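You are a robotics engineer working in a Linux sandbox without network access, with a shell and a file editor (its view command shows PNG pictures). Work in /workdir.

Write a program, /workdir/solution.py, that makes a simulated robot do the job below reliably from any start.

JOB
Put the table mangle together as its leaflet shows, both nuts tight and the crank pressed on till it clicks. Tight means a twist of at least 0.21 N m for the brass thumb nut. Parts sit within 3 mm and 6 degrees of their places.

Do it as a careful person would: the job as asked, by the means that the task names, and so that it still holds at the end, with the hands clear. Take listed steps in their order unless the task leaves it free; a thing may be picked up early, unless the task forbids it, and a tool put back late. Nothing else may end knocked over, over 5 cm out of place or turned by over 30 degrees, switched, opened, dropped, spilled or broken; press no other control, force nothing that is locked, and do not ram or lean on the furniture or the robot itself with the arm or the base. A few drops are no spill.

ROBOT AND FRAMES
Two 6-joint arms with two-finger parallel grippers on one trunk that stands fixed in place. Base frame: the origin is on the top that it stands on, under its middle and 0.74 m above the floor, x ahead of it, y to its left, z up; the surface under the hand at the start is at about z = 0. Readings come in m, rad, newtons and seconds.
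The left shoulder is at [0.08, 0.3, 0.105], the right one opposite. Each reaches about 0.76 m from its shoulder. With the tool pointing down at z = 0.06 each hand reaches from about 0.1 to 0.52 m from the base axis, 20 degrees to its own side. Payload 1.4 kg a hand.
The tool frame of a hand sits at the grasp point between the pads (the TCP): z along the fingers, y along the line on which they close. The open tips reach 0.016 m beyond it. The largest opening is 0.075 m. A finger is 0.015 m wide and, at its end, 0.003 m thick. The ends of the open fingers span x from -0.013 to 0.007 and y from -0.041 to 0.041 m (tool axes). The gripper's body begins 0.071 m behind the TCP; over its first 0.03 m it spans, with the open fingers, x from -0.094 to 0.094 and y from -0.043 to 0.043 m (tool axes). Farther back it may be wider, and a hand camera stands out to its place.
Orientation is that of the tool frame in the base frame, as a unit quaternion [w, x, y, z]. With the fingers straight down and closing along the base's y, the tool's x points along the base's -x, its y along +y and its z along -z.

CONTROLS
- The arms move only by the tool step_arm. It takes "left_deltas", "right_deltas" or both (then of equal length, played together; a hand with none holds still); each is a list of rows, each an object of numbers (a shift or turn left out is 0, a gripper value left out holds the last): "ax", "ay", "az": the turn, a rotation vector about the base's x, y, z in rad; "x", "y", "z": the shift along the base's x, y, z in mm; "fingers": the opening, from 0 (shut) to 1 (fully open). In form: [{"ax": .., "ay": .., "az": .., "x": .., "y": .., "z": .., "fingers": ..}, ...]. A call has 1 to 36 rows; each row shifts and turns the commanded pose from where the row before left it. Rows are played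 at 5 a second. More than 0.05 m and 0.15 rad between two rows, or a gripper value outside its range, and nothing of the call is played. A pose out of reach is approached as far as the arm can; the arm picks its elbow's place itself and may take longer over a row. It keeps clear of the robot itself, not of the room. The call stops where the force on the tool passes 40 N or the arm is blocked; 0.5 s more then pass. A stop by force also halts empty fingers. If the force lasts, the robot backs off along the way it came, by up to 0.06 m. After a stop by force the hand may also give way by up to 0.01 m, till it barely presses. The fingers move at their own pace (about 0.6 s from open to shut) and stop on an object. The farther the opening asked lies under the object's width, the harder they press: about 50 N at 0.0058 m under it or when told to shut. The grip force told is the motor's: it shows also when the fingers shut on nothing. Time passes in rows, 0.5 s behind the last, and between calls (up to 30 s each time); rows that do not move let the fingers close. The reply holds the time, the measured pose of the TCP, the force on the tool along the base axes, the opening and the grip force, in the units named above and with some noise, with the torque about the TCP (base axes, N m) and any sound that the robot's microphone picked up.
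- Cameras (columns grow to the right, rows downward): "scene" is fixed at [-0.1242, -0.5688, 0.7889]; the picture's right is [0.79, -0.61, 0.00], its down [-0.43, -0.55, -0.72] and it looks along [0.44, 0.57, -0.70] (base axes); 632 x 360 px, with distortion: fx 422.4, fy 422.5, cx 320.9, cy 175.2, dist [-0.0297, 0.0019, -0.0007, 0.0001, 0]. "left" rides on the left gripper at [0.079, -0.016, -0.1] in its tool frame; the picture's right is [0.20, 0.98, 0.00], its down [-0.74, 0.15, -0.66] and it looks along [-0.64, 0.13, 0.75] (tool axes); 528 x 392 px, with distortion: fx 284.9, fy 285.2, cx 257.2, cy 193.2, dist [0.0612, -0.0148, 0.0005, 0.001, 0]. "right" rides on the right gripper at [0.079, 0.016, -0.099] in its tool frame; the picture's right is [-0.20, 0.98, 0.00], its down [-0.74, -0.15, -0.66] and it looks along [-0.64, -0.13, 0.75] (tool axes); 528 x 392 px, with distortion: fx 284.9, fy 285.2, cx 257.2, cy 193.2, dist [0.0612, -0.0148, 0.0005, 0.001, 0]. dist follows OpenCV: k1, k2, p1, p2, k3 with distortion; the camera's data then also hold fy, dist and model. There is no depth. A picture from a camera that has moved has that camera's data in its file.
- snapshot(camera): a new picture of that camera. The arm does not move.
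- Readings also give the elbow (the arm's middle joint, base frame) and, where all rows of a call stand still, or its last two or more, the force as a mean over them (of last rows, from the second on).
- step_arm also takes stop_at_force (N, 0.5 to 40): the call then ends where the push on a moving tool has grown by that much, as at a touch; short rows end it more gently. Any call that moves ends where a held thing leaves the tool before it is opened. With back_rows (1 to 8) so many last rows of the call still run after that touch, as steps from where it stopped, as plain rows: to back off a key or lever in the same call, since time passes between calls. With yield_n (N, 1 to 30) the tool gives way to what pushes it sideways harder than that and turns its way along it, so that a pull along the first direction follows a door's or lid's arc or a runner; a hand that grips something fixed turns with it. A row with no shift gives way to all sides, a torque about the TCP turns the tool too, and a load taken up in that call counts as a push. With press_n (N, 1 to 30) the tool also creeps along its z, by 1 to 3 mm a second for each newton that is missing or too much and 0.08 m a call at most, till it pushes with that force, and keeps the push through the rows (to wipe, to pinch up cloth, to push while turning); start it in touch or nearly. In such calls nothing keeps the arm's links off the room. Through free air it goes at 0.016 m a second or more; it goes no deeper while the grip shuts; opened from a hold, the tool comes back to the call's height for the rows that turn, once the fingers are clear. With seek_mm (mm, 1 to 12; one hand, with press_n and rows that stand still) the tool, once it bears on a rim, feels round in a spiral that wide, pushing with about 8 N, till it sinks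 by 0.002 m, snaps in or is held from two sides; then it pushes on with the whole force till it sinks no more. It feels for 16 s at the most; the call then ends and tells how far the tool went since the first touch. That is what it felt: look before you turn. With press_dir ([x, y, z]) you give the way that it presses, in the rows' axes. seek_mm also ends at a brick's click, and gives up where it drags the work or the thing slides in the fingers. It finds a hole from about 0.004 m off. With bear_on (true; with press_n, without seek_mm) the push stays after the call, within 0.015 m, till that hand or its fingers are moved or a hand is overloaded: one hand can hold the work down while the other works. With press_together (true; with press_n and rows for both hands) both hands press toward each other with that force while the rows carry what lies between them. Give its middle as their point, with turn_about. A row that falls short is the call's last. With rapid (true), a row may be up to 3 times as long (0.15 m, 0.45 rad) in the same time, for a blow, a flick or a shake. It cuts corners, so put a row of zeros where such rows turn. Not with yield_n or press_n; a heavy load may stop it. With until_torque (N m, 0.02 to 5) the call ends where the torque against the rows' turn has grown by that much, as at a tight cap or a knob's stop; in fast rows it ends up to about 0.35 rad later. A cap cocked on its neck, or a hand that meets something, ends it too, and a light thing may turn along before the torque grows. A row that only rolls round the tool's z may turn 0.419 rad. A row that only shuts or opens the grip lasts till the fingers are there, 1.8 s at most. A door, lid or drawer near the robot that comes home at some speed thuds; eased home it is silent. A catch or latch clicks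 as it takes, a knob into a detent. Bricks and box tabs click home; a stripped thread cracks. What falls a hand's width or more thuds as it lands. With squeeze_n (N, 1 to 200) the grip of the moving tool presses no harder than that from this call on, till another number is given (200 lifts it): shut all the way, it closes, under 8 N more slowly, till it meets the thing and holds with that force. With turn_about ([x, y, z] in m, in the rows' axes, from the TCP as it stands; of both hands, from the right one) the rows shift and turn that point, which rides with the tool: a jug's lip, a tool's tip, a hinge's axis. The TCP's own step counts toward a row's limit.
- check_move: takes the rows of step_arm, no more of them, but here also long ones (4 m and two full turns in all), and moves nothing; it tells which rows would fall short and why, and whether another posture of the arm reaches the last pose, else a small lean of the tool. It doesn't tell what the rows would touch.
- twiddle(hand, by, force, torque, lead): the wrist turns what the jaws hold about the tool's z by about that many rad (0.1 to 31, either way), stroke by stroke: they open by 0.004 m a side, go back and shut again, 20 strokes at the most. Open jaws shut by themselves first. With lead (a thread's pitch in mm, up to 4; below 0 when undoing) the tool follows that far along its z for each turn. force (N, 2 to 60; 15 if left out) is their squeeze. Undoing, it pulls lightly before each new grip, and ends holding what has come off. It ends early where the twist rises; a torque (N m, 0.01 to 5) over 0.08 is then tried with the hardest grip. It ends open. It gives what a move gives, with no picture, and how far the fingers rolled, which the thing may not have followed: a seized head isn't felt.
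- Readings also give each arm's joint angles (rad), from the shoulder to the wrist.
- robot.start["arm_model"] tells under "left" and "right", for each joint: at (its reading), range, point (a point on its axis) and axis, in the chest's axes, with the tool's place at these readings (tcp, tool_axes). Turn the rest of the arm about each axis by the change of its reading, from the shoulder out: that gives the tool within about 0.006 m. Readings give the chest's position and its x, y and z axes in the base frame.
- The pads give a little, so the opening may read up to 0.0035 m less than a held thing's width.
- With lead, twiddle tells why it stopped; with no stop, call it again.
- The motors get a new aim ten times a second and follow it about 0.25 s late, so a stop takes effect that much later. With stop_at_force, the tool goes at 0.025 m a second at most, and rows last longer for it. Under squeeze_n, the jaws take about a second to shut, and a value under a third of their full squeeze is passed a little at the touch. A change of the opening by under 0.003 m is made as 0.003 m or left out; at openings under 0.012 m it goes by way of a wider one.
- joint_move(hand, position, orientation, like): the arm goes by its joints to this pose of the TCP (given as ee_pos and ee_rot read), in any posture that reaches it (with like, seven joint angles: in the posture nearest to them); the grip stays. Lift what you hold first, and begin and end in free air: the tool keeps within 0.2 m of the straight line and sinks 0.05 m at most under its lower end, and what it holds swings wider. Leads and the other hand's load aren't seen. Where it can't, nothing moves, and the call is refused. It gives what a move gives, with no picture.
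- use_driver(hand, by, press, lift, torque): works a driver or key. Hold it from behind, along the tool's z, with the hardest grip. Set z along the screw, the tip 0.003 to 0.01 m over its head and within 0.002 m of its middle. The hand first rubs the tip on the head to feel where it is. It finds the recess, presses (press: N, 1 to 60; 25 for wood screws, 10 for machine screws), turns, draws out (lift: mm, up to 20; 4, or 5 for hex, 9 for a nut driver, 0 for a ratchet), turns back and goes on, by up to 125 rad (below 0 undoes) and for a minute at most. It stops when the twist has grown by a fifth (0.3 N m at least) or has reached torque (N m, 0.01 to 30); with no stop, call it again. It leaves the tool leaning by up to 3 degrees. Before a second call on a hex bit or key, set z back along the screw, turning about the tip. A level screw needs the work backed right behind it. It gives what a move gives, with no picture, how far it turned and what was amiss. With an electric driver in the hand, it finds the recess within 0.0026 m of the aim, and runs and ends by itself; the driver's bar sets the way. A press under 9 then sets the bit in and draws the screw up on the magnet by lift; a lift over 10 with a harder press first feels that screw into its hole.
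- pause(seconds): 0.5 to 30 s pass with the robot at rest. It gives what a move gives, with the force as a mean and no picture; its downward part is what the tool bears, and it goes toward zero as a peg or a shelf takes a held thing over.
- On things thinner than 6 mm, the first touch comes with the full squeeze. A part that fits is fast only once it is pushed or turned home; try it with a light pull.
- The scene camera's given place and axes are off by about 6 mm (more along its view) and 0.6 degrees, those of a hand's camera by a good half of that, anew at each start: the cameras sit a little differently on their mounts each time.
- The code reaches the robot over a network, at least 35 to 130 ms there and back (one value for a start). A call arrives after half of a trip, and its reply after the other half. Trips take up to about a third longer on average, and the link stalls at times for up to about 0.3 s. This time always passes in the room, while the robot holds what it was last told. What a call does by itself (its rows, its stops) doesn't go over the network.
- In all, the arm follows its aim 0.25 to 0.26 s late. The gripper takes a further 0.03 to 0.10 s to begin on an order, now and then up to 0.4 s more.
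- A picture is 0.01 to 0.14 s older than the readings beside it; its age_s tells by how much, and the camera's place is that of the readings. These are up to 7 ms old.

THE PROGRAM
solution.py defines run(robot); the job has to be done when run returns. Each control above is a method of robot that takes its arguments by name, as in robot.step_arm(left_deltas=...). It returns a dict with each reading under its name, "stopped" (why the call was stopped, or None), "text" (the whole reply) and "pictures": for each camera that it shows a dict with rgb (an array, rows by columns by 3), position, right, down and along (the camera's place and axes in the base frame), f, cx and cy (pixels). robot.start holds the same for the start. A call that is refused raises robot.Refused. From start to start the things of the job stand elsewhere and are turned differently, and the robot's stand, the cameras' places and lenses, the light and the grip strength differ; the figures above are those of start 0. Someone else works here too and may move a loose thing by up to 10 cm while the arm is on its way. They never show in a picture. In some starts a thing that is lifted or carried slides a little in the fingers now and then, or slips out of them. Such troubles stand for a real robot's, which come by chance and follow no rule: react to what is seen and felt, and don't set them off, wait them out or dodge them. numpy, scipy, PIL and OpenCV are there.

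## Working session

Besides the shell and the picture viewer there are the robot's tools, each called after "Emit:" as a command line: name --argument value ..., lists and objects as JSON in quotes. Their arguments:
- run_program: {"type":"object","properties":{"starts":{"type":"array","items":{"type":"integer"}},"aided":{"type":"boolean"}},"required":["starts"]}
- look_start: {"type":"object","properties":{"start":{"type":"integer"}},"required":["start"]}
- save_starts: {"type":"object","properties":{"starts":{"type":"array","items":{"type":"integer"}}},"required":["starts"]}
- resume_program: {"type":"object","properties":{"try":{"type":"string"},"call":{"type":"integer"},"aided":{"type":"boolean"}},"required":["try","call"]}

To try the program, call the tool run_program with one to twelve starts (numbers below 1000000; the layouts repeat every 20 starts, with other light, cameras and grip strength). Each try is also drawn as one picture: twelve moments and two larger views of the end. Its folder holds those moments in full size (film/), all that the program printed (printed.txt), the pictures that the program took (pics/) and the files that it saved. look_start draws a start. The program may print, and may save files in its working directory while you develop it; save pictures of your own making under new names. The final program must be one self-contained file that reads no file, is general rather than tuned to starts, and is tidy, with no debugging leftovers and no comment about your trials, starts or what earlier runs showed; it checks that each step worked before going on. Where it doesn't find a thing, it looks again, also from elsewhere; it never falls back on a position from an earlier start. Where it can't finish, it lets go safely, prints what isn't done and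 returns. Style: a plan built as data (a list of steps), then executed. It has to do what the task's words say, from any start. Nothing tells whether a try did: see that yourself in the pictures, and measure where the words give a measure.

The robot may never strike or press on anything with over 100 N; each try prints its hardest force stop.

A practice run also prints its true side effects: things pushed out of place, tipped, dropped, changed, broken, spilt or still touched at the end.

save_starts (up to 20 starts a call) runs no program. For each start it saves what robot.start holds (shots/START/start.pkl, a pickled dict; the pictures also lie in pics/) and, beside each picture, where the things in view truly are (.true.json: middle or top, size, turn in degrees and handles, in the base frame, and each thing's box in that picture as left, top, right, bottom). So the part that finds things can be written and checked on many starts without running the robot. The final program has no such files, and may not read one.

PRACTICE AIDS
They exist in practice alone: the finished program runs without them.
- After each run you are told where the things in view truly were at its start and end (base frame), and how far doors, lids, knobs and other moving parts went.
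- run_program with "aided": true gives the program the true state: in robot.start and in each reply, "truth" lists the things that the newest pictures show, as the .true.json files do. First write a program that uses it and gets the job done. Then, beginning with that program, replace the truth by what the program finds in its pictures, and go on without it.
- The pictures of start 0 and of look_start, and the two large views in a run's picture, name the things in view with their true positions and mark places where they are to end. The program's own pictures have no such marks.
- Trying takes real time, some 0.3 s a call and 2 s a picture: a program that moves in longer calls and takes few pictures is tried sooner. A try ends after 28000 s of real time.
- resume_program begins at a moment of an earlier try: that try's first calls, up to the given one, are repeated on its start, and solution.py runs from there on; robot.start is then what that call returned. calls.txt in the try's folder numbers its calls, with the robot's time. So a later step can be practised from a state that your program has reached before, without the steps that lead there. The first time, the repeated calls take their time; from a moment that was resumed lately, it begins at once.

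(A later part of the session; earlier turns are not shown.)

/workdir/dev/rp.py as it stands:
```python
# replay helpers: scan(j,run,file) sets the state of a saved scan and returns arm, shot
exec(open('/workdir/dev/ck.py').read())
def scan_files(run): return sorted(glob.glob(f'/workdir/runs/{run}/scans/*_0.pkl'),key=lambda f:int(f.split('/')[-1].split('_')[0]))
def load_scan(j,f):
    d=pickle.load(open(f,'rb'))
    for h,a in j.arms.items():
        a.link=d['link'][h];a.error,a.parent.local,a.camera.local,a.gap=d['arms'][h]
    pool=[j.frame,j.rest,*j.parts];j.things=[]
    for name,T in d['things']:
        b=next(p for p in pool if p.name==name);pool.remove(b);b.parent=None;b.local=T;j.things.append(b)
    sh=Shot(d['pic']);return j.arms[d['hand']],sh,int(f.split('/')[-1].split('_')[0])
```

Emit:
run_program --starts '[601,602,604,606,610,611,613,615,616,617]'

```text
start 601: the program ran to its end; ended at 2288 s after 838 calls; force stops 0; side effects: none; picture: runs/039_start601/film.png
truly, at the start (base frame, m): mangle frame middle [0.453, -0.021, 0.091], turned -90.0 degrees; bronze bearing middle [0.248, -0.354, 0.016], turned -90.0 degrees; pressure block middle [0.306, -0.354, 0.023], turned -90.0 degrees; coil spring middle [0.36, -0.354, 0.017], turned -90.0 degrees; bronze bearing middle [0.223, -0.489, 0.012], turned -123.0 degrees; pressure block middle [0.306, -0.426, 0.023], turned -90.0 degrees; coil spring middle [0.36, -0.426, 0.017], turned -90.0 degrees; wooden roller middle [0.219, -0.065, 0.032], turned 14.0 degrees; rubber roller middle [0.295, -0.057, 0.032], turned 14.0 degrees; feed board middle [0.362, 0.282, 0.015], turned -3.0 degrees; feed board middle [0.357, 0.202, 0.015], turned -3.0 degrees; top beam middle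 [0.367, 0.373, 0.02], turned -3.0 degrees; brass thumb nut middle [0.412, -0.354, 0.012], turned -90.0 degrees; brass thumb nut middle [0.412, -0.426, 0.012], turned -90.0 degrees; mangle crank middle [0.48, -0.39, 0.015], turned -1.0 degrees; long parts tray middle [0.362, 0.292, 0.006], turned -93.0 degrees
truly, at the end (base frame, m): mangle frame middle [0.453, -0.021, 0.091], turned -90.0 degrees; bronze bearing middle [0.454, 0.103, 0.046], turned 89.0 degrees; pressure block middle [0.305, -0.354, 0.023], turned -90.0 degrees; coil spring middle [0.366, -0.333, 0.012], turned -18.0 degrees; bronze bearing middle [0.453, -0.145, 0.046], turned -89.0 degrees; coil spring middle [0.359, -0.425, 0.017], turned -90.0 degrees; wooden roller middle [0.219, -0.065, 0.032], turned 14.0 degrees; rubber roller middle [0.295, -0.057, 0.032], turned 14.0 degrees; feed board middle [0.362, 0.282, 0.015], turned -3.0 degrees; feed board middle [0.357, 0.202, 0.015], turned -3.0 degrees; top beam middle [0.367, 0.373, 0.02], turned -3.0 degrees; brass thumb nut middle [0.359, -0.363, 0.018], turned 168.0 degrees; brass thumb nut middle [0.475, -0.145, 0.179], turned -59.0 degrees; mangle crank middle [0.48, -0.387, 0.016], turned -3.0 degrees
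FAILED fit the left nut

start 602: the program ran to its end; ended at 599 s after 251 calls; force stops 0; side effects: mangle frame is still touched; mangle bearing1 is still touched; picture: runs/039_start602/film.png
truly, at the start (base frame, m): mangle frame middle [0.434, 0.007, 0.091], turned -91.0 degrees; bronze bearing middle [0.238, -0.443, 0.012], turned 8.0 degrees; pressure block middle [0.319, -0.255, 0.023], turned -94.0 degrees; coil spring middle [0.373, -0.259, 0.017], turned -94.0 degrees; bronze bearing middle [0.256, -0.323, 0.016], turned -94.0 degrees; pressure block middle [0.314, -0.327, 0.023], turned -94.0 degrees; coil spring middle [0.368, -0.33, 0.017], turned -94.0 degrees; wooden roller middle [0.214, -0.017, 0.032], turned 6.0 degrees; rubber roller middle [0.291, -0.02, 0.032], turned 6.0 degrees; feed board middle [0.317, 0.31, 0.015], turned 5.0 degrees; feed board middle [0.325, 0.23, 0.015], turned 5.0 degrees; top beam middle [0.309, 0.401, 0.02], turned 5.0 degrees; brass thumb nut middle [0.425, -0.262, 0.012], turned -94.0 degrees; brass thumb nut middle [0.42, -0.334, 0.012], turned -94.0 degrees; mangle crank middle [0.49, -0.302, 0.015], turned -5.0 degrees; small parts tray middle [0.381, -0.295, 0.006], turned -94.0 degrees
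truly, at the end (base frame, m): mangle frame middle [0.431, 0.011, 0.091], turned -93.0 degrees; bronze bearing middle [0.424, -0.113, 0.046], turned 87.0 degrees; bronze bearing middle [0.439, 0.124, 0.135], turned -112.0 degrees; wooden roller middle [0.214, -0.017, 0.032], turned 6.0 degrees; rubber roller middle [0.291, -0.02, 0.032], turned 6.0 degrees; feed board middle [0.317, 0.31, 0.015], turned 5.0 degrees; feed board middle [0.325, 0.23, 0.015], turned 5.0 degrees; top beam middle [0.309, 0.401, 0.02], turned 5.0 degrees; long parts tray middle [0.316, 0.32, 0.006], turned -85.0 degrees; roller rest middle [0.252, -0.013, 0.018], turned -84.0 degrees; mangle leaflet middle [0.624, 0.438, 0.133], turned -87.0 degrees; small parts tray middle [0.381, -0.295, 0.006], turned -94.0 degrees
FAILED fit the left bearing

start 604: the program ran to its end; ended at 1714 s after 661 calls; force stops 0; side effects: none; picture: runs/039_start604/film.png
truly, at the start (base frame, m): mangle frame middle [0.39, -0.033, 0.091], turned -93.0 degrees; bronze bearing middle [0.202, -0.37, 0.016], turned -142.0 degrees; pressure block middle [0.271, -0.358, 0.023], turned -89.0 degrees; coil spring middle [0.325, -0.357, 0.017], turned -89.0 degrees; bronze bearing middle [0.065, -0.453, 0.012], turned 176.0 degrees; pressure block middle [0.273, -0.43, 0.023], turned -89.0 degrees; coil spring middle [0.327, -0.429, 0.017], turned -89.0 degrees; wooden roller middle [0.164, -0.115, 0.032], turned 6.0 degrees; rubber roller middle [0.241, -0.118, 0.032], turned 6.0 degrees; feed board middle [0.277, 0.301, 0.015], turned -1.0 degrees; feed board middle [0.276, 0.221, 0.015], turned -1.0 degrees; top beam middle [0.278, 0.393, 0.02], turned -1.0 degrees; brass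 thumb nut middle [0.377, -0.356, 0.012], turned -89.0 degrees; brass thumb nut middle [0.379, -0.428, 0.012], turned -89.0 degrees; mangle crank middle [0.446, -0.39, 0.015], turned 0.0 degrees; long parts tray middle [0.277, 0.311, 0.006], turned -91.0 degrees
truly, at the end (base frame, m): mangle frame middle [0.39, -0.033, 0.091], turned -93.0 degrees; pressure block middle [0.234, -0.384, 0.023], turned -101.0 degrees; coil spring middle [0.324, -0.357, 0.017], turned -89.0 degrees; pressure block middle [0.358, -0.436, 0.012], turned 174.0 degrees; coil spring middle [0.333, -0.401, 0.012], turned 19.0 degrees; wooden roller middle [0.164, -0.115, 0.032], turned 6.0 degrees; rubber roller middle [0.241, -0.118, 0.032], turned 6.0 degrees; feed board middle [0.277, 0.301, 0.015], turned -1.0 degrees; feed board middle [0.276, 0.221, 0.015], turned -1.0 degrees; top beam middle [0.278, 0.393, 0.02], turned -1.0 degrees; brass thumb nut middle [0.374, 0.092, 0.179], turned 71.0 degrees; brass thumb nut middle [0.406, -0.158, 0.179], turned -47.0 degrees; mangle crank middle [0.444, -0.39, 0.015], turned 0.0 degrees
DONE

start 606: the program ran to its end; ended at 1801 s after 644 calls; force stops 0; side effects: none; picture: runs/039_start606/film.png
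truly, at the start (base frame, m): mangle frame middle [0.454, 0.116, 0.091], turned -96.0 degrees; bronze bearing middle [0.154, -0.276, 0.012], turned 77.0 degrees; pressure block middle [0.306, -0.204, 0.023], turned -90.0 degrees; coil spring middle [0.36, -0.204, 0.017], turned -90.0 degrees; bronze bearing middle [0.251, -0.297, 0.016], turned -119.0 degrees; pressure block middle [0.306, -0.276, 0.023], turned -90.0 degrees; coil spring middle [0.36, -0.276, 0.017], turned -90.0 degrees; wooden roller middle [0.212, 0.117, 0.032], turned 0.0 degrees; rubber roller middle [0.288, 0.106, 0.032], turned 0.0 degrees; feed board middle [0.357, 0.434, 0.015], turned -1.0 degrees; feed board middle [0.356, 0.354, 0.015], turned -1.0 degrees; top beam middle [0.358, 0.526, 0.02], turned -1.0 degrees; brass thumb nut middle [0.412, -0.204, 0.012], turned -90.0 degrees; brass thumb nut middle [0.412, -0.276, 0.012], turned -90.0 degrees; mangle crank middle [0.48, -0.24, 0.015], turned -1.0 degrees; small parts tray middle [0.37, -0.24, 0.006], turned -90.0 degrees
truly, at the end (base frame, m): mangle frame middle [0.454, 0.116, 0.091], turned -96.0 degrees; pressure block middle [0.314, -0.194, 0.023], turned -92.0 degrees; pressure block middle [0.24, -0.229, 0.012], turned -158.0 degrees; coil spring middle [0.365, -0.269, 0.017], turned -92.0 degrees; wooden roller middle [0.212, 0.117, 0.032], turned 0.0 degrees; rubber roller middle [0.288, 0.106, 0.032], turned 0.0 degrees; feed board middle [0.357, 0.434, 0.015], turned -1.0 degrees; feed board middle [0.356, 0.354, 0.015], turned -1.0 degrees; top beam middle [0.358, 0.526, 0.02], turned -1.0 degrees; brass thumb nut middle [0.445, 0.242, 0.179], turned 158.0 degrees; brass thumb nut middle [0.463, -0.01, 0.179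], turned -47.0 degrees; mangle crank middle [0.485, -0.24, 0.015], turned -7.0 degrees
DONE

start 610: the program ran to its end; ended at 2024 s after 622 calls; force stops 0; side effects: none; picture: runs/039_start610/film.png
truly, at the start (base frame, m): mangle frame middle [0.445, 0.026, 0.091], turned -88.0 degrees; bronze bearing middle [0.258, -0.288, 0.016], turned 41.0 degrees; pressure block middle [0.306, -0.304, 0.023], turned -90.0 degrees; coil spring middle [0.36, -0.304, 0.017], turned -90.0 degrees; bronze bearing middle [0.132, -0.389, 0.012], turned 109.0 degrees; pressure block middle [0.306, -0.376, 0.023], turned -90.0 degrees; coil spring middle [0.36, -0.376, 0.017], turned -90.0 degrees; wooden roller middle [0.211, -0.024, 0.032], turned -7.0 degrees; rubber roller middle [0.285, -0.044, 0.032], turned -7.0 degrees; feed board middle [0.413, 0.317, 0.015], turned -2.0 degrees; feed board middle [0.37, 0.25, 0.015], turned 0.0 degrees; top beam middle [0.37, 0.422, 0.02], turned 0.0 degrees; brass thumb nut middle [0.412, -0.304, 0.012], turned -90.0 degrees; brass thumb nut middle [0.412, -0.376, 0.012], turned -90.0 degrees; mangle crank middle [0.48, -0.34, 0.015], turned -1.0 degrees; long parts tray middle [0.37, 0.34, 0.006], turned -90.0 degrees
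truly, at the end (base frame, m): mangle frame middle [0.445, 0.026, 0.091], turned -88.0 degrees; bronze bearing middle [0.45, -0.241, 0.008], turned 180.0 degrees; bronze bearing middle [0.449, -0.098, 0.046], turned 92.0 degrees; coil spring middle [0.364, -0.374, 0.017], turned -90.0 degrees; wooden roller middle [0.211, -0.024, 0.032], turned -7.0 degrees; rubber roller middle [0.285, -0.044, 0.032], turned -7.0 degrees; feed board middle [0.413, 0.317, 0.015], turned -2.0 degrees; feed board middle [0.37, 0.25, 0.015], turned 0.0 degrees; top beam middle [0.37, 0.422, 0.02], turned 0.0 degrees; brass thumb nut middle [0.416, -0.303, 0.012], turned -90.0 degrees; brass thumb nut middle [0.416, -0.374, 0.012], turned -90.0 degrees; mangle crank middle [0.485, -0.337, 0.016], turned -1.0 degrees
FAILED fit the left bearing

start 611: the program ran to its end; ended at 2541 s after 897 calls; force stops 0; side effects: none; picture: runs/039_start611/film.png
truly, at the start (base frame, m): mangle frame middle [0.445, 0.11, 0.091], turned -87.0 degrees; bronze bearing middle [0.246, -0.16, 0.016], turned 85.0 degrees; pressure block middle [0.306, -0.19, 0.023], turned -93.0 degrees; coil spring middle [0.36, -0.192, 0.017], turned -93.0 degrees; bronze bearing middle [0.156, -0.339, 0.012], turned -38.0 degrees; pressure block middle [0.303, -0.262, 0.023], turned -93.0 degrees; coil spring middle [0.357, -0.264, 0.017], turned -93.0 degrees; wooden roller middle [0.219, 0.052, 0.032], turned 1.0 degrees; rubber roller middle [0.295, 0.042, 0.032], turned 1.0 degrees; feed board middle [0.315, 0.424, 0.015], turned 11.0 degrees; feed board middle [0.329, 0.345, 0.015], turned 11.0 degrees; top beam middle [0.298, 0.514, 0.02], turned 11.0 degrees; brass thumb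 nut middle [0.412, -0.194, 0.012], turned -93.0 degrees; brass thumb nut middle [0.409, -0.266, 0.012], turned -93.0 degrees; mangle crank middle [0.479, -0.233, 0.015], turned -4.0 degrees; small parts tray middle [0.369, -0.229, 0.006], turned -93.0 degrees
truly, at the end (base frame, m): mangle frame middle [0.445, 0.11, 0.091], turned -87.0 degrees; bronze bearing middle [0.451, -0.014, 0.046], turned -87.0 degrees; coil spring middle [0.366, -0.19, 0.017], turned -93.0 degrees; bronze bearing middle [0.438, 0.233, 0.046], turned -88.0 degrees; pressure block middle [0.274, -0.277, 0.023], turned -97.0 degrees; coil spring middle [0.362, -0.262, 0.017], turned -93.0 degrees; wooden roller middle [0.219, 0.052, 0.032], turned 1.0 degrees; rubber roller middle [0.295, 0.042, 0.032], turned 1.0 degrees; feed board middle [0.315, 0.424, 0.015], turned 11.0 degrees; feed board middle [0.329, 0.345, 0.015], turned 11.0 degrees; top beam middle [0.298, 0.514, 0.02], turned 11.0 degrees; brass thumb nut middle [0.416, 0.233, 0.179], turned 64.0 degrees; brass thumb nut middle [0.473, -0.013, 0.179], turned -79.0 degrees; mangle crank middle [0.485, -0.231, 0.016], turned -4.0 degrees
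DONE

start 613: the program ran to its end; ended at 2708 s after 961 calls; force stops 0; side effects: none; picture: runs/039_start613/film.png
truly, at the start (base frame, m): mangle frame middle [0.45, -0.048, 0.091], turned -97.0 degrees; bronze bearing middle [0.235, -0.357, 0.016], turned 83.0 degrees; pressure block middle [0.285, -0.336, 0.023], turned -90.0 degrees; coil spring middle [0.339, -0.336, 0.017], turned -90.0 degrees; bronze bearing middle [0.12, -0.473, 0.012], turned -102.0 degrees; pressure block middle [0.285, -0.408, 0.023], turned -90.0 degrees; coil spring middle [0.339, -0.408, 0.017], turned -90.0 degrees; wooden roller middle [0.219, -0.086, 0.032], turned 5.0 degrees; rubber roller middle [0.296, -0.09, 0.032], turned 5.0 degrees; feed board middle [0.327, 0.297, 0.015], turned -6.0 degrees; feed board middle [0.319, 0.218, 0.015], turned -6.0 degrees; top beam middle [0.336, 0.389, 0.02], turned -6.0 degrees; brass thumb nut middle [0.391, -0.336, 0.012], turned -90.0 degrees; brass thumb nut middle [0.391, -0.408, 0.012], turned -90.0 degrees; mangle crank middle [0.459, -0.372, 0.015], turned -1.0 degrees; long parts tray middle [0.328, 0.307, 0.006], turned -96.0 degrees
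truly, at the end (base frame, m): mangle frame middle [0.45, -0.048, 0.091], turned -97.0 degrees; pressure block middle [0.426, -0.253, 0.008], turned -80.0 degrees; coil spring middle [0.346, -0.333, 0.017], turned -93.0 degrees; pressure block middle [0.251, -0.407, 0.023], turned -86.0 degrees; coil spring middle [0.343, -0.405, 0.017], turned -93.0 degrees; wooden roller middle [0.219, -0.086, 0.032], turned 5.0 degrees; rubber roller middle [0.296, -0.09, 0.032], turned 5.0 degrees; feed board middle [0.327, 0.297, 0.015], turned -6.0 degrees; feed board middle [0.319, 0.218, 0.015], turned -6.0 degrees; top beam middle [0.336, 0.389, 0.02], turned -6.0 degrees; brass thumb nut middle [0.442, 0.078, 0.179], turned 132.0 degrees; brass thumb nut middle [0.459, -0.174, 0.179], turned -112.0 degrees; mangle crank middle [0.46, -0.38, 0.015], turned 4.0 degrees
DONE

start 615: the program ran to its end; ended at 1307 s after 591 calls; force stops 0; side effects: none; picture: runs/039_start615/film.png
truly, at the start (base frame, m): mangle frame middle [0.45, 0.12, 0.091], turned -97.0 degrees; bronze bearing middle [0.148, -0.294, 0.012], turned -33.0 degrees; pressure block middle [0.331, -0.193, 0.023], turned -78.0 degrees; coil spring middle [0.384, -0.182, 0.017], turned -78.0 degrees; bronze bearing middle [0.207, -0.362, 0.012], turned -97.0 degrees; pressure block middle [0.347, -0.264, 0.023], turned -78.0 degrees; coil spring middle [0.399, -0.252, 0.017], turned -78.0 degrees; wooden roller middle [0.211, 0.09, 0.032], turned -3.0 degrees; rubber roller middle [0.286, 0.074, 0.032], turned -3.0 degrees; feed board middle [0.352, 0.428, 0.015], turned -1.0 degrees; feed board middle [0.35, 0.348, 0.015], turned -1.0 degrees; top beam middle [0.353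, 0.52, 0.02], turned -1.0 degrees; brass thumb nut middle [0.435, -0.171, 0.012], turned -78.0 degrees; brass thumb nut middle [0.45, -0.241, 0.012], turned -78.0 degrees; mangle crank middle [0.509, -0.191, 0.015], turned 11.0 degrees; small parts tray middle [0.402, -0.215, 0.006], turned -78.0 degrees
truly, at the end (base frame, m): mangle frame middle [0.45, 0.12, 0.091], turned -97.0 degrees; pressure block middle [0.317, -0.181, 0.023], turned -79.0 degrees; coil spring middle [0.38, -0.181, 0.017], turned -80.0 degrees; pressure block middle [0.319, -0.244, 0.018], turned 41.0 degrees; coil spring middle [0.4, -0.253, 0.017], turned -77.0 degrees; wooden roller middle [0.211, 0.09, 0.032], turned -3.0 degrees; feed board middle [0.352, 0.428, 0.015], turned -1.0 degrees; feed board middle [0.35, 0.348, 0.015], turned -1.0 degrees; top beam middle [0.353, 0.52, 0.02], turned -1.0 degrees; brass thumb nut middle [0.441, 0.245, 0.179], turned -111.0 degrees; brass thumb nut middle [0.458, -0.006, 0.179], turned -51.0 degrees; mangle crank middle [0.51, -0.191, 0.015], turned 12.0 degrees
DONE

start 616: the program ran to its end; ended at 1889 s after 730 calls; force stops 0; side effects: none; picture: runs/039_start616/film.png
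truly, at the start (base frame, m): mangle frame middle [0.453, 0.054, 0.091], turned -82.0 degrees; bronze bearing middle [0.254, -0.359, 0.016], turned -172.0 degrees; pressure block middle [0.295, -0.248, 0.023], turned -82.0 degrees; coil spring middle [0.349, -0.241, 0.017], turned -82.0 degrees; bronze bearing middle [0.235, -0.294, 0.016], turned 108.0 degrees; pressure block middle [0.305, -0.32, 0.023], turned -82.0 degrees; coil spring middle [0.358, -0.312, 0.017], turned -82.0 degrees; wooden roller middle [0.23, 0.05, 0.032], turned 0.0 degrees; rubber roller middle [0.306, 0.038, 0.032], turned 0.0 degrees; feed board middle [0.343, 0.388, 0.015], turned 7.0 degrees; feed board middle [0.353, 0.309, 0.015], turned 7.0 degrees; top beam middle [0.331, 0.479, 0.02], turned 7.0 degrees; brass thumb nut middle [0.4, -0.234, 0.012], turned -82.0 degrees; brass thumb nut middle [0.41, -0.305, 0.012], turned -82.0 degrees; mangle crank middle [0.473, -0.26, 0.015], turned 7.0 degrees; small parts tray middle [0.364, -0.276, 0.006], turned -82.0 degrees
truly, at the end (base frame, m): mangle frame middle [0.453, 0.054, 0.091], turned -82.0 degrees; pressure block middle [0.238, -0.191, 0.008], turned 91.0 degrees; coil spring middle [0.351, -0.248, 0.017], turned -82.0 degrees; bronze bearing middle [0.436, 0.177, 0.046], turned -82.0 degrees; pressure block middle [0.265, -0.35, 0.023], turned -57.0 degrees; coil spring middle [0.352, -0.316, 0.017], turned -81.0 degrees; wooden roller middle [0.23, 0.05, 0.032], turned 0.0 degrees; rubber roller middle [0.306, 0.038, 0.032], turned 0.0 degrees; feed board middle [0.343, 0.388, 0.015], turned 7.0 degrees; feed board middle [0.353, 0.309, 0.015], turned 7.0 degrees; top beam middle [0.331, 0.479, 0.02], turned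 7.0 degrees; brass thumb nut middle [0.414, 0.174, 0.179], turned 138.0 degrees; brass thumb nut middle [0.493, -0.065, 0.179], turned -145.0 degrees; mangle crank middle [0.464, -0.261, 0.015], turned 7.0 degrees
DONE

start 617: the program ran to its end; ended at 1712 s after 681 calls; force stops 0; side effects: none; picture: runs/039_start617/film.png
truly, at the start (base frame, m): mangle frame middle [0.453, -0.023, 0.091], turned -95.0 degrees; bronze bearing middle [0.129, -0.425, 0.012], turned -10.0 degrees; pressure block middle [0.308, -0.285, 0.023], turned -97.0 degrees; coil spring middle [0.361, -0.291, 0.017], turned -97.0 degrees; bronze bearing middle [0.26, -0.297, 0.016], turned -173.0 degrees; pressure block middle [0.299, -0.356, 0.023], turned -97.0 degrees; coil spring middle [0.353, -0.363, 0.017], turned -97.0 degrees; wooden roller middle [0.215, 0.019, 0.032], turned -1.0 degrees; rubber roller middle [0.291, 0.006, 0.032], turned -1.0 degrees; feed board middle [0.364, 0.329, 0.015], turned -1.0 degrees; feed board middle [0.363, 0.249, 0.015], turned -1.0 degrees; top beam middle [0.366, 0.421, 0.02], turned -1.0 degrees; brass thumb nut middle [0.413, -0.297, 0.012], turned -97.0 degrees; brass thumb nut middle [0.405, -0.369, 0.012], turned -97.0 degrees; mangle crank middle [0.477, -0.341, 0.015], turned -8.0 degrees; small parts tray middle [0.367, -0.328, 0.006], turned -97.0 degrees
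truly, at the end (base frame, m): mangle frame middle [0.453, -0.023, 0.091], turned -95.0 degrees; bronze bearing middle [0.44, -0.147, 0.046], turned 85.0 degrees; pressure block middle [0.34, -0.179, 0.019], turned -67.0 degrees; coil spring middle [0.406, -0.294, 0.017], turned -172.0 degrees; bronze bearing middle [0.465, 0.101, 0.046], turned 84.0 degrees; pressure block middle [0.352, -0.448, 0.009], turned 92.0 degrees; coil spring middle [0.366, -0.363, 0.017], turned -99.0 degrees; wooden roller middle [0.215, 0.019, 0.032], turned -1.0 degrees; rubber roller middle [0.291, 0.006, 0.032], turned -1.0 degrees; feed board middle [0.364, 0.329, 0.015], turned -1.0 degrees; feed board middle [0.363, 0.249, 0.015], turned -1.0 degrees; top beam middle [0.366, 0.421, 0.02], turned -1.0 degrees; brass thumb nut middle [0.442, 0.103, 0.179], turned 106.0 degrees; brass thumb nut middle [0.463, -0.148, 0.179], turned -68.0 degrees; mangle crank middle [0.49, -0.346, 0.015], turned -10.0 degrees
DONE
```

```bash
cd /workdir && cp dev/final_034.py solution.py && for d in runs/039*; do echo "== $d"; grep -hE "^STEP [4-9]|TOP |TROUBLE|PLAN" $d/log.txt | grep -v "toss" | sed -E 's/TROUBLE #[0-9]+ fit the [a-z]+ [a-z]+: /!/; s/^STEP ([0-9]).*/\n[\1]/; s/ *TOP .* (\S+)$/\1/; s/ *PLAN \S+ (\S+).*/\1/' | tr '\n' ' ' | sed 's/ \[/\n[/g' ; echo; done
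```

```text
== runs/039_start601

[4] RR !the bearing is not where it was  +z(0) R R !injected  R R 
[5] +z(1) RL RL !injected  +z(1) RL RL L L 
[6] R R !injected  R R 
[7] !it is not to be made out which way up the nut lies  !the nut is not to be found  !the nut is not to be found  !the nut is not to be found  !the nut is not to be found  !the nut is not to be found  !the nut is not to be found  !the nut is not to be found  !the nut is not to be found  !the nut is not to be found  !the nut is not to be found  !the nut is not to be found  !the nut is not to be found  !the nut is not to be found  
== runs/039_start602

[4] RR RR !injected  R R 
[5] +x(1) R R !injected  +x(1) R R !injected  +x(0) R R !a pose is out of the arm's reach  !row 1 steps farther than a row can; nothing moved  RL !no clear way  !no clear way  !no clear way  !no clear way  !no clear way  !no clear way  !no clear way  !no clear way  !no clear way  !no clear way  TROUBLE #250 withdraw: no clear way  TROUBLE #250 withdraw: no clear way  TROUBLE #250 withdraw: no clear way  TROUBLE #250 withdraw: no clear way  TROUBLE #250 withdraw: no clear way  TROUBLE #250 withdraw: no clear way  TROUBLE #250 withdraw: no clear way  TROUBLE #250 withdraw: no clear way  TROUBLE #250 withdraw: no clear way  TROUBLE #250 withdraw: no clear way  TROUBLE #250 withdraw: no clear way  TROUBLE #250 withdraw: no clear way  TROUBLE #250 withdraw: no clear way  TROUBLE #250 withdraw: no clear way  
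== runs/039_start604

[4] RR RR !injected  RR !the bearing is not where it was  +y(1) RR~R RR~R !injected  +y(1) RR~R RR~R R~R R~R +z(2) R R 
[5] +z(2) RL RL !injected  +y(2) R~L R~L +z(2) L L 
[6] R R !injected  R R 
[7] -z(3) RR RR R R R R R R~R R~R RRR RRR 
== runs/039_start606

[4] R !the bearing is not where it was  +z(1) R R !injected  RL RL !injected  +z(0) RL RL L L 
[5] +y(1) !no way to bring the bearing to its place  +y(1) !no way to bring the bearing to its place  +y(1) RR~L RR~L !injected  +z(1) L L 
[6] R R !injected  R R 
[7] +z(3) L L !injected  -z(6) RR R~R +x(2) R R R R 
== runs/039_start610

[4] R R !injected  RR RR !injected  +z(2) R R 
[5] +y(1) R~L R~L !injected  +y(1) RR~L RR~L !injected  +y(2) RL~L !the fingers did not close on the bearing as they should  +y(4) RL~L !the fingers did not close on the bearing as they should  +y(2) RL~L !the fingers did not close on the bearing as they should  +y(1) RL~L !the fingers did not close on the bearing as they should  !it is not to be made out which way up the bearing lies  !it is not to be made out which way up the bearing lies  +y(1) RL~L !the fingers did not close on the bearing as they should  +y(2) RL~L !the fingers did not close on the bearing as they should  +y(2) RL~L !the fingers did not close on the bearing as they should  +y(1) RL~L !the fingers did not close on the bearing as they should  +y(2) RL~L !the fingers do not get round the bearing  +y(1) RL~L !the fingers did not close on the bearing as they should  
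== runs/039_start611

[4] R R !injected  +y(1) RR~R RR~R R~R R~R !injected  !the bearing is not to be found  +y(1) RR~R RR~R R~R R~R +z(1) R R 
[5] !the bearing is not to be found  +z(1) RL RL !injected  +y(1) RR~L RR~L R~L R~L +z(2) L L 
[6] R R !injected  R R 
[7] -z(1) R~R R~R +x(6) L L R R R RRL RRL RRL 
== runs/039_start613

[4] RR RR !injected  +z(0) RR RR R R 
[5] +z(2) RL RL !injected  +y(2) R~L !the fingers do not get round the bearing  +y(2) R~L !the fingers do not get round the bearing  +y(2) R~L R~L +z(1) L L 
[6] R R !injected  R R !injected  +z(19) R R !injected  -z(1) R~R R~R !stopped in row 7 (right hand): the held thing left the tool; the commanded pose is now the measured one  -z(2) R~R R~R !stopped in row 7 (right hand): the held thing left the tool; the commanded pose is now the measured one  +x(2) RR RR R !stopped in row 9 (right hand): the held thing left the tool; the commanded pose is now the measured one  -z(5) R~R R~R +x(15) R R 
[7] -z(4) R~R !the fingers do not get round the nut  -z(4) R~R !the fingers do not get round the nut  -z(4) RR !the nut is not where it was  -z(3) R~R !the fingers do not get round the nut  -z(4) R~R !the fingers do not get round the nut  -z(5) RR !the fingers do not get round the nut  -z(4) L~L L~L L L R R R R~R R~RR 
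== runs/039_start615

[4] RL RL !injected  RL RL L L 
[5] +y(1) RL~L RL~L !injected  +y(0) RL~L RL~L L~L L~L +z(1) L L 
[6] R R !injected  R R 
[7] +x(1) R R R R R 
== runs/039_start616

[4] RR !stopped in row 9 (right hand): the held thing left the tool; the commanded pose is now the measured one  R R !injected  +z(2) R R 
[5] +z(2) RL RL !injected  +y(2) !no way to bring the bearing to its place  +y(1) R~L R~L +z(0) L L !injected  +y(0) RR~L RR~L R~L R~L +z(0) L L 
[6] R R !injected  R R !injected  +z(2) R R !injected  +x(1) R R 
[7] -z(2) R~R R~R +x(2) R R R R R RR R~R 
== runs/039_start617

[4] R R !injected  R R 
[5] +y(1) R~L !the fingers do not get round the bearing  +y(1) R~L !the fingers do not get round the bearing  +y(1) L~L L~L !injected  +x(0) R R 
[6] R R !injected  R R 
[7] +z(9) R R !injected  +z(33) RL !the fingers do not get round the nut  +z(35) RL RL L L R R R R~R R~R R R 
```

```bash
cd /workdir && python3 dev/z1.py 039 SEATED "nut|bearing" && cp /tmp/a.png /tmp/s1.png && python3 dev/z1.py 039 SIDE "pressure block" && python3 -c "
import cv2,numpy as np
a,b=cv2.imread('/tmp/s1.png'),cv2.imread('/tmp/a.png');w=max(a.shape[1],b.shape[1])
cv2.imwrite('/tmp/s2.png',np.vstack([cv2.copyMakeBorder(x,0,10,0,w-x.shape[1],0) for x in (a,b)]))"; n=$(grep -n "a pose is out of" runs/039_start602/log.txt | head -1 | cut -d: -f1); sed -n "$((n-32)),$((n+42))p" runs/039_start602/log.txt | cut -c1-200
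```

```text
42
35
    #230 r frame sup 0.74 n 112 fit [-6.3 -1.5 -0.1] [ 0.2 -0.  -3.5]
    #230 r bearing sup 0.00 n 1 fit [0. 0. 0.] [0. 0. 0.]
    #231 l frame sup 0.20 n 331 fit [ 1.1  0.  -0.3] [ 0.  -0.1  0.1]
    #231 l bearing sup 0.43 n 67 fit [-0.  -1.6 -0.6] [ 0.  -1.3  0.1]
      play #232 r 2 off [-0.6 -0.3  0.8] dq [-0.01 -1.02  1.13  1.59 -0.38  1.72] push [ 1  1 -1 -1  1 -1] c [-0.09  0.14 -0.11 -0.39 -0.01 -0.07] w [0.14 0.26 0.24 0.19 0.25 0.2 ] F [-0.8 -3.2  0.2] 
      play #233 r 1 off [-0.5 -0.3  0.9] dq [-0.01 -0.84  1.02  1.02 -0.43  1.27] push [ 1  1 -1 -1  1 -1] c [-0.08  0.19 -0.18 -0.42  0.06 -0.1 ] w [0.14 0.27 0.24 0.19 0.25 0.2 ] F [ 0.1 -2.6  0. ] 
      play #234 r 1 off [-0.5 -0.3  1. ] dq [-0.01 -0.74  0.87  0.83 -0.35  1.13] push [ 1  1 -1 -1  1 -1] c [-0.07  0.24 -0.25 -0.43  0.11 -0.15] w [0.14 0.27 0.25 0.2  0.26 0.2 ] F [ 0.5 -1.5  0.9] 
      play #235 r 1 off [-0.1 -0.4 -0. ] dq [-0.   -0.2   0.24  0.34 -0.02  0.14] push [ 1  1 -1 -1  1 -1] c [-0.07  0.26 -0.28 -0.46  0.11 -0.13] w [0.14 0.27 0.25 0.2  0.26 0.2 ] F [ 1.7  3.1 -1.1] 
  #235 t565 above right off [-0.1 -0.4 -0. ] [-0.2  0.1  0. ] F [ 1.7  3.1 -1.1] gap 14.5 W 0.66
      play #236 r 5 off [0.  0.3 7.6] dq [-0.   -0.64 -0.26 -0.2  -0.01  0.15] push [ 1  1 -1 -1  1 -1] c [-0.07  0.26 -0.28 -0.46  0.11 -0.13] w [0.14 0.27 0.25 0.2  0.26 0.2 ] F [-0.3 -4.3  1.6] W 0
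  #236 t566 work right off [0.  0.3 7.6] [ 1.1 -0.5  0. ] F [-0.3 -4.3  1.6] gap 14.5 W 0.66
      play #237 r 16 off [0.5 3.3 7.4] dq [ 0.02 -0.57 -0.17  0.15 -1.02  0.78] push [ 1 -1  1 -1  1 -1] c [-0.07  0.26 -0.28 -0.46  0.11 -0.13] w [0.14 0.27 0.25 0.2  0.26 0.2 ] F [ 1.3  3.1 -0.5] W 
  #237 t570 work right off [0.5 3.3 7.4] [ 1.1 -0.9  1. ] F [ 1.3  3.1 -0.5] gap 14.5 W 0.66
      play #238 r 2 off [ 0.3  1.3 -3.3] dq [ 0.03  0.34 -0.3   0.95  0.12  0.54] push [-1 -1 -1  1  1 -1] c [-0.05  0.14 -0.26 -0.55  0.08 -0.16] w [0.13 0.3  0.25 0.19 0.25 0.2 ] F [-0.4 -1.2 -3.3] 
    STRAYED frame 0.56 [-9.6 -2.7 -0.3] [ 0.2  0.  -5.8]
    #239 r frame sup 0.56 n 108 fit [-9.6 -2.7 -0.3] [ 0.2  0.  -5.8]
    #239 r bearing sup 0.09 n 28 fit [ 0.6 -0.  -0.1] [-0.1 -0.  -0.1]
    #240 l frame sup 0.14 n 284 fit [-0.1  0.  -0.6] [ 0.  -0.  -0.1]
    #240 l bearing sup 0.37 n 66 fit [-0.7 -0.4 -0.7] [-0.  -0.6  0.2]
      play #241 r 4 off [0.1 2.  2.6] dq [ 0.06 -1.15  0.4   4.22  0.06  1.64] push [-1  1 -1 -1  1 -1] c [-0.1   0.29 -0.16 -0.44  0.08 -0.28] w [0.14 0.32 0.24 0.18 0.26 0.2 ] F [-1.7 -8.3  1.3] W 0
    STRAYED frame 0.56 [-6.3 -3.6 -0.1] [ 0.2 -0.  -4.8]
    #242 r frame sup 0.56 n 102 fit [-6.3 -3.6 -0.1] [ 0.2 -0.  -4.8]
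    #242 r bearing sup 0.08 n 33 fit [ 1.2 -0.2  0.4] [-0.2  0.7 -0.2]
    #243 l frame sup 0.20 n 256 fit [-0.8  0.5 -1.8] [0.3 0.1 0. ]
    #243 l bearing sup 0.30 n 119 fit [-3.2 10.3  3.7] [0.8 0.1 0. ]
      play #244 r 3 off [-2.3  4.2 -0.7] dq [ 0.19 -2.82  0.46 16.26  4.85  1.97] push [-1  1 -1 -1  1 -1] c [-0.1   0.44 -0.06 -0.27 -0.09 -0.38] w [0.14 0.32 0.24 0.17 0.26 0.2 ] F [ -7.7 -19.6   4.
      play #245 r 8 off [-1.9  5.2 -0.2] dq [ 0.2  -2.   -1.1  15.78  4.88  0.61] push [-1  1  1 -1 -1  1] c [-0.1   0.61  0.07 -0.1  -0.32 -0.49] w [0.14 0.33 0.25 0.16 0.28 0.19] F [-7.8 -9.6  5.2] 
      play #246 r 8 off [-1.2  5.3 -0.3] dq [ 0.17 -2.78  0.58 16.55  4.17  2.33] push [-1  1  1 -1 -1  1] c [-0.11  0.79  0.2   0.11 -0.58 -0.63] w [0.14 0.33 0.26 0.16 0.3  0.18] F [ -4.8 -17.7   4.
      play #247 r 7 off [-1.2  5.6 -0.5] dq [ 0.18 -2.29 -0.25 16.14  4.27  1.47] push [-1  1  1 -1 -1  1] c [-0.12  0.99  0.33  0.31 -0.88 -0.78] w [0.14 0.34 0.26 0.15 0.32 0.17] F [ -9.1 -14.4   6.
  #247 t585 above right off [-1.2  5.6 -0.5] [-9.5  8.4 -1.9] F [ -9.1 -14.4   6.8] gap 14.7 W 1.10
      play #248 r 28 off [-0.5  7.7  8.3] dq [ 0.22 -2.77 -0.94 16.99  3.6   0.96] push [-1  1  1 -1 -1  1] c [-0.12  0.99  0.33  0.31 -0.88 -0.78] w [0.14 0.34 0.26 0.15 0.32 0.17] F [ -5.1 -15.4   6
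  #248 t591 work right off [-0.5  7.7  8.3] [-9.9  8.  -1.6] F [ -5.1 -15.4   6. ] gap 15.0 W 1.10
TROUBLE #248 fit the left bearing: a pose is out of the arm's reach 
 Traceback (most recent call last):
  File "solution.py", line 2388, in work_in
    self.play(arm, arm.solve(np.array([shift(*step) @ tool for step in steps])), free=False)
    ~~~~~~~~~^^^^^^^^^^^^^^^^^^^^^^^^^^^^^^^^^^^^^^^^^^^^^^^^^^^^^^^^^^^^^^^^^^^^^^^^^^^^^^^
  File "solution.py", line 3016, in play
    super().play(arm,path,*a,**k);q=np.atleast_2d(path)[-1];T=link_poses(arm.parent.local,q)[-1]
    ~~~~~~~~~~~~^^^^^^^^^^^^^^^^^
  File "solution.py", line 1598, in play
    raise Trouble("a pose is out of the arm's reach")
<run_path>.Trouble: a pose is out of the arm's reach

TROUBLE #249 fit the left bearing: row 1 steps farther than a row can; nothing moved 
 Traceback (most recent call last):
  File "solution.py", line 1627, in straight
    self.play(arm, arm.solve(np.array([blend(start, tool, (k + 1) / count) for k in range(count)])), **options)
    ~~~~~~~~~^^^^^^^^^^^^^^^^^^^^^^^^^^^^^^^^^^^^^^^^^^^^^^^^^^^^^^^^^^^^^^^^^^^^^^^^^^^^^^^^^^^^^^^^^^^^^^^^^^
  File "solution.py", line 3016, in play
    super().play(arm,path,*a,**k);q=np.atleast_2d(path)[-1];T=link_poses(arm.parent.local,q)[-1]
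    ~~~~~~~~~~~~^^^^^^^^^^^^^^^^^
  File "solution.py", line 1610, in play
    raise Trouble(str(refusal)) from None
<run_path>.Trouble: row 1 steps farther than a row can; nothing moved

  PLAN 1.8 RL [(108, 125, 13)] w15 pick held seat 60/0.83
  PUT bearing [108.1 125.1  13.5] [-17.7  88.7  17.7] lean 0
      play #250 l 22 off [ 0.4 -1.3 -0.8] dq [-2.86 -0.31  0.44 -0.11 -3.2  -0.89] push [ 1 -1 -1  1 -1 -1] c [-0.14  0.2   0.07 -0.08  0.1  -0.06] w [0.19 0.27 0.23 0.22 0.19 0.2 ] F [ 0.6 -0.6  2. ]
TROUBLE #250 fit the left bearing: no clear way 
 Traceback (most recent call last):
  File "solution.py", line 3009, in put_down
    log('  PUT',arm.load.name,short(hold.pose),'lean %.0f'%(apart(hold.pose,hold.pose@hold.grasp.tool@arm.load.local)[1]/DEG));super().put_down(arm,hold)
                                                                                                                               ~~~~~~~~~~~~~~~~^^^^^^^^^^
  File "solution.py", line 2498, in put_down
    self.travel(arm, arm.solve(tool(LIFT)))
    ~~~~~~~~~~~^^^^^^^^^^^^^^^^^^^^^^^^^^^^
  File "solution.py", line 1646, in travel
    raise Blocked("no clear way")
<run_path>.Blocked: no clear way

  PUT bearing [387.2  -1.6  27.5] [ 0. 90. -0.] lean 0
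TROUBLE #250 fit the left bearing: no clear way 
 Traceback (most recent call last):
  File "solution.py", line 3009, in put_down
```

View /tmp/s2.png

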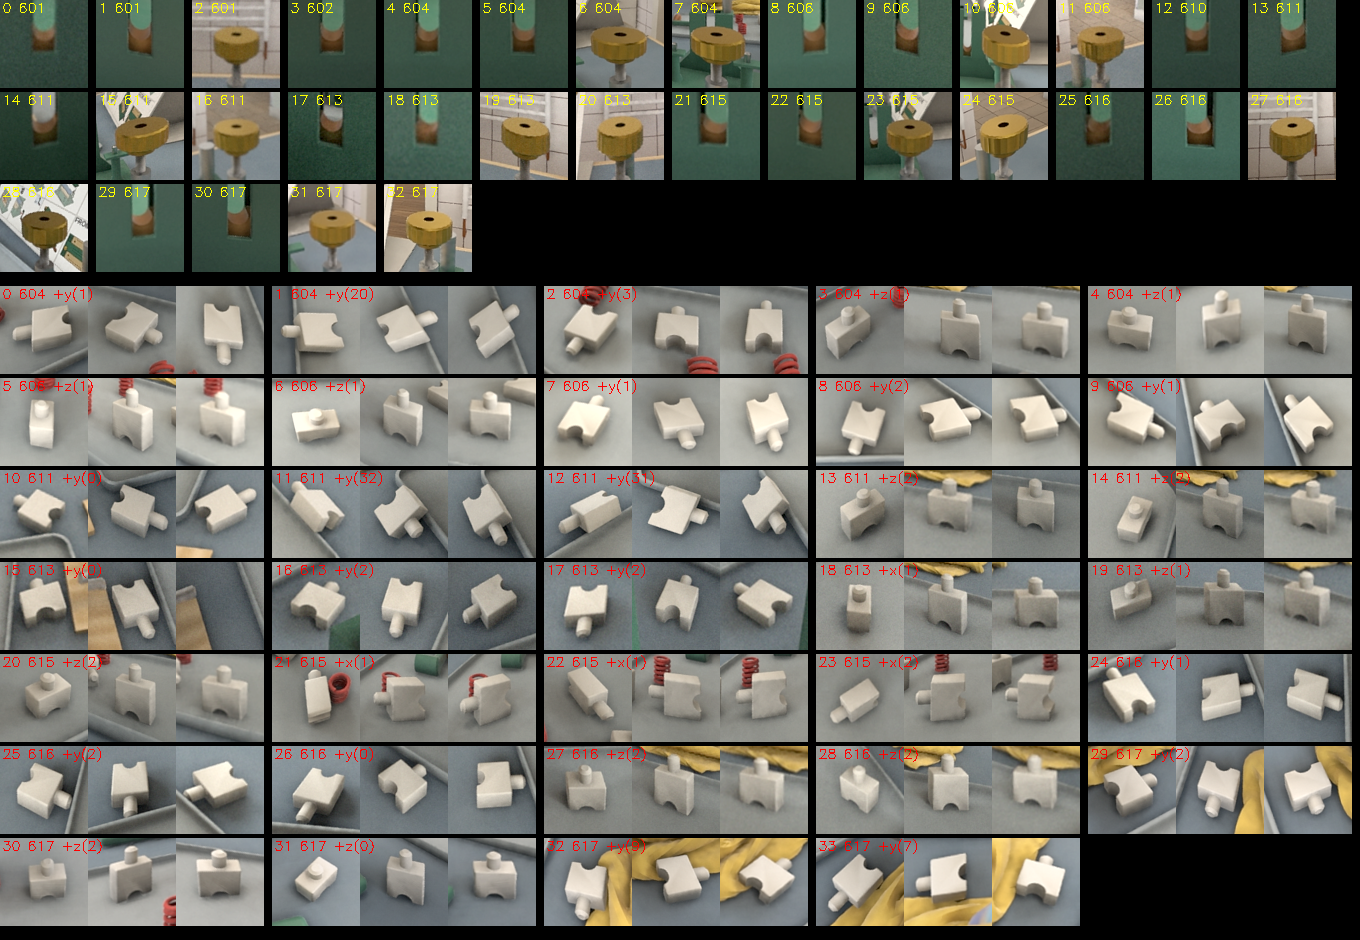

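```bash
cd /workdir && n=$(grep -n "a pose is out of" runs/039_start602/log.txt | head -1 | cut -d: -f1); sed -n "$((n-64)),$((n-31))p" runs/039_start602/log.txt | cut -c1-110; echo; echo "frame strays in all logs:"; grep -h -A1 "STRAYED frame" runs/02[6-9]*/log.txt runs/03*/log.txt | grep " frame sup" | awk '{print $5,$7,$9,$10,$11,$12,$13,$14,$15,$16}' | sort -k2 -n | head -60; sed -n 135,150p src/70_robot.py; grep -n "FRAME_FIT\b.*=" src/*.py | head -3
```

```text
    #208 r frame sup 0.00 n 7 fit [0. 0. 0.] [0. 0. 0.]
    #208 r bearing sup 0.69 n 137 fit [ 0.4 -0.4  0.1] [0.9 0.6 0.4]
      play #209 r 3 off [-0.2  0.4 -1.6] dq [ 0.1   0.41 -0.19  0.16  0.08  0.05] push [ 1  1  1 -1 -1 -1] c [
    #210 r frame sup 0.00 n 1 fit [0. 0. 0.] [0. 0. 0.]
    #210 r bearing sup 0.62 n 146 fit [ 0.9  0.  -0.5] [0.3 0.9 0.5]
      play #211 r 1 off [-0.1  0.7 -1. ] dq [ 0.16 -0.07  0.33 -0.39  0.11  0.08] push [-1 -1  1 -1 -1 -1] c [
      play #212 r 1 off [-0.6  0.7 -1.3] dq [ 0.06 -0.01  0.33 -0.3  -0.11  0.04] push [-1  1 -1  1 -1 -1] c [
      play #213 r 1 off [-0.6 -0.2 -1.3] dq [ 0.05 -0.17  0.55 -0.52  0.17  0.01] push [-1  1 -1  1  1 -1] c [
      play #214 r 1 off [-0.5 -0.  -1.3] dq [ 0.01  0.08  0.2  -0.17  0.01 -0.01] push [-1  1 -1  1 -1 -1] c [
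      play #215 r 1 off [ 0.   0.2 -0.1] dq [-0.07  0.04 -0.04  0.03 -0.24 -0.07] push [-1 -1 -1  1 -1 -1] c [
      fingers #216 r to 0: 14.5 {'squeeze_n': 25.0} 25.4 
      play #217 r 9 off [-0.4 -0.2 -2. ] dq [-0.12  0.22  0.16 -0.12 -0.21 -0.13] push [-1 -1 -1  1 -1 -1] c [
    #218 r frame sup 0.62 n 20 fit [ 1.  -0.8 -0.2] [-0.1 -0.1 -0.1]
    #218 r bearing sup 0.79 n 99 fit [-1.6 -0.5  1.2] [0.5 1.7 0.5]
  PLAN 1.2 R [] w15 pick held seat 99/0.21
      play #220 r 51 off [ 0.3 -1.   2.7] dq [-0.12 -0.76  0.26  1.15 -0.07  1.18] push [ 1  1  1 -1  1 -1] c 
    #221 r frame sup 0.56 n 75 fit [-0.4  2.7  0.6] [ 0.2 -0.1  0.2]
    #221 r bearing sup 0.50 n 43 fit [ 1.4 -0.3  1.1] [ 0.1 -0.2 -0. ]
      play #222 r 4 off [-0.7 -1.9  2.9] dq [-0.05 -0.79  0.8  -0.09 -0.23  0.32] push [ 1  1  1 -1  1 -1] c [
    STRAYED frame 0.85 [-6.3 -1.  -0.2] [ 0.1 -0.1 -3. ]
    #223 r frame sup 0.85 n 100 fit [-6.3 -1.  -0.2] [ 0.1 -0.1 -3. ]
    #223 r bearing sup 0.00 n 0 fit [0. 0. 0.] [0. 0. 0.]
      play #224 l 22 off [-0.6  3.5  1. ] dq [ 0.38  0.17 -0.66  0.93 -0.21  0.11] push [-1  1  1 -1  1  1] c 
      play #225 l 1 off [-0.1  0.3 -0.5] dq [ 0.04  0.16 -0.17  0.26  0.01  0.11] push [-1 -1  1 -1  1  1] c [
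      play #226 r 2 off [-0.4 -1.9 -2. ] dq [-0.07 -0.33  0.86  0.06 -0.09  0.54] push [ 1  1 -1 -1  1 -1] c [
    STRAYED frame 0.79 [-5.2 -1.6  0.6] [ 0.1 -0.1 -3. ]
    #227 r frame sup 0.79 n 107 fit [-5.2 -1.6  0.6] [ 0.1 -0.1 -3. ]
    #227 r bearing sup 0.00 n 1 fit [0. 0. 0.] [0. 0. 0.]
    #228 l frame sup 0.28 n 392 fit [ 1.  -0.6  0. ] [-0.  -0.2  0.1]
    #228 l bearing sup 0.55 n 59 fit [-1.4 -4.4 -1.5] [ 0.4 -0.7 -0.2]
      play #229 r 2 off [-0.3 -1.2  0.3] dq [-0.04 -0.49  0.62  0.39 -0.05  0.58] push [ 1  1 -1 -1  1 -1] c [
    STRAYED frame 0.74 [-6.3 -1.5 -0.1] [ 0.2 -0.  -3.5]
    #230 r frame sup 0.74 n 112 fit [-6.3 -1.5 -0.1] [ 0.2 -0.  -3.5]
    #230 r bearing sup 0.00 n 1 fit [0. 0. 0.] [0. 0. 0.]

frame strays in all logs:
0.57 36 [-1.4 2.6 0.1] [ 0. -0. 1.2] d
0.63 38 [-2.9 -7.4 -0.6] [-0. 0. 0.6] d 544
0.64 41 [-9.1 -2.7 -0. ] [-0. 0. -0.] d
0.65 44 [ 4. -2.8 0.1] [ 0. -0. -0.7]
0.66 47 [9.4 7. 0.5] [-0. -0. 0.9] d 493
0.56 51 [-0.9 5.7 -0.1] [ 0. -0. 0.3] d
0.52 60 [3.3 1. 0.7] [-0. -0.1 -1.1] d 221
0.56 72 [-4.6 -7.5 -1.9] [-0. 0.2 -0.1] d 568
0.72 79 [-7.9 1.6 0.6] [-0. -0.1 3.7] d 219
0.55 82 [-6.4 -0.7 -0.2] [-0. 0. 0.8] d 485
0.75 96 [-8.1 -0.8 0.8] [ 0.3 -0.1 -3.9] d
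0.85 100 [-6.3 -1. -0.2] [ 0.1 -0.1 -3. ]
0.56 102 [ 9.5 4. -0.6] [-0.2 0.1 -1.4] d
0.56 102 [-6.3 -3.6 -0.1] [ 0.2 -0. -4.8] 
0.61 106 [3.9 6.5 0.9] [ 0.1 -0.1 2.3] d
0.79 107 [-5.2 -1.6 0.6] [ 0.1 -0.1 -3. ]
0.56 108 [-9.6 -2.7 -0.3] [ 0.2 0. -5.8] 
0.74 112 [-6.3 -1.5 -0.1] [ 0.2 -0. -3.5] 
0.76 120 [-7.4 -0.6 0.9] [-0. 0.1 -3.3] d 219
0.68 130 [ 8.7 -2.2 -0.1] [-0. -0. -4.3] d
0.60 132 [ 9.7 3.7 -1.1] [0.3 0.1 3.6] d
0.66 142 [-7.4 -0.6 0.3] [ 0.1 -0. -3.2] d
0.51 145 [-7.4 -1.2 0.4] [-0.1 -0.1 -3.4] d 298
0.57 178 [-2.9 3.7 1. ] [-0. -0.3 -0.4] d
0.58 203 [5.4 4.7 0.6] [ 0.1 -0.2 1.2] d
0.59 245 [-5.7 -1.7 0.1] [ 0. -0. 2.4] d
0.62 317 [ 5.7 -3. 1.5] [-0.2 -0.2 -0.8] d
0.63 367 [8. 2.4 0.2] [0.1 0. 3.7] d 402
0.61 428 [7.1 0.8 0. ] [ 0. -0.1 3.2]
0.57 433 [-11.8 10.9 -0.4] [-0.1 0.3 0.8]  
0.55 483 [ 10.8 -11.5 -0. ] [-0.2 -0.2 -0.9]
0.54 488 [7.9 2.4 0.9] [ 0.1 -0.2 3.2] d
    def in_sight(self, arm, without=None):
        """The solids that can hide something from an arm's camera, with their poses in it."""
        back, other = inverse(arm.camera.placed()), self.other(arm)
        solids = [(body.solid, body) for body in (arm, other, *self.things) if body is not without]
        return [(solid, back @ body.placed()) for solid, body in (*solids, (OWN_PALM, arm), (WRIST, other))]

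    def suppose(self, part, parent, pose, sigma):
        self.belief.assume(part, parent, pose)
        self.belief.widen(part, part.wobble(sigma))

    def measure(self, arm, shot, body):
        """Fit a body to a picture and, if it is there, learn from that. Tells whether it was."""
        pose, slope = relative(arm.camera, body), self.belief.slope(arm.camera, body)
        extents, spans, rough = body.solid.extents, body.solid.spans, 0.2 if body is self.frame or body is arm else 0.6
        line = pose[:3, :3].T @ apply(pose, body.solid.marks.mean(0))
        noise = np.diag(np.square([0.2] * 3 + list(rough * 1.3 / spans)))
src/70_robot.py:8:GOOD_FIT, FRAME_FIT, REST_FIT = 0.3, 0.42, 0.38
```

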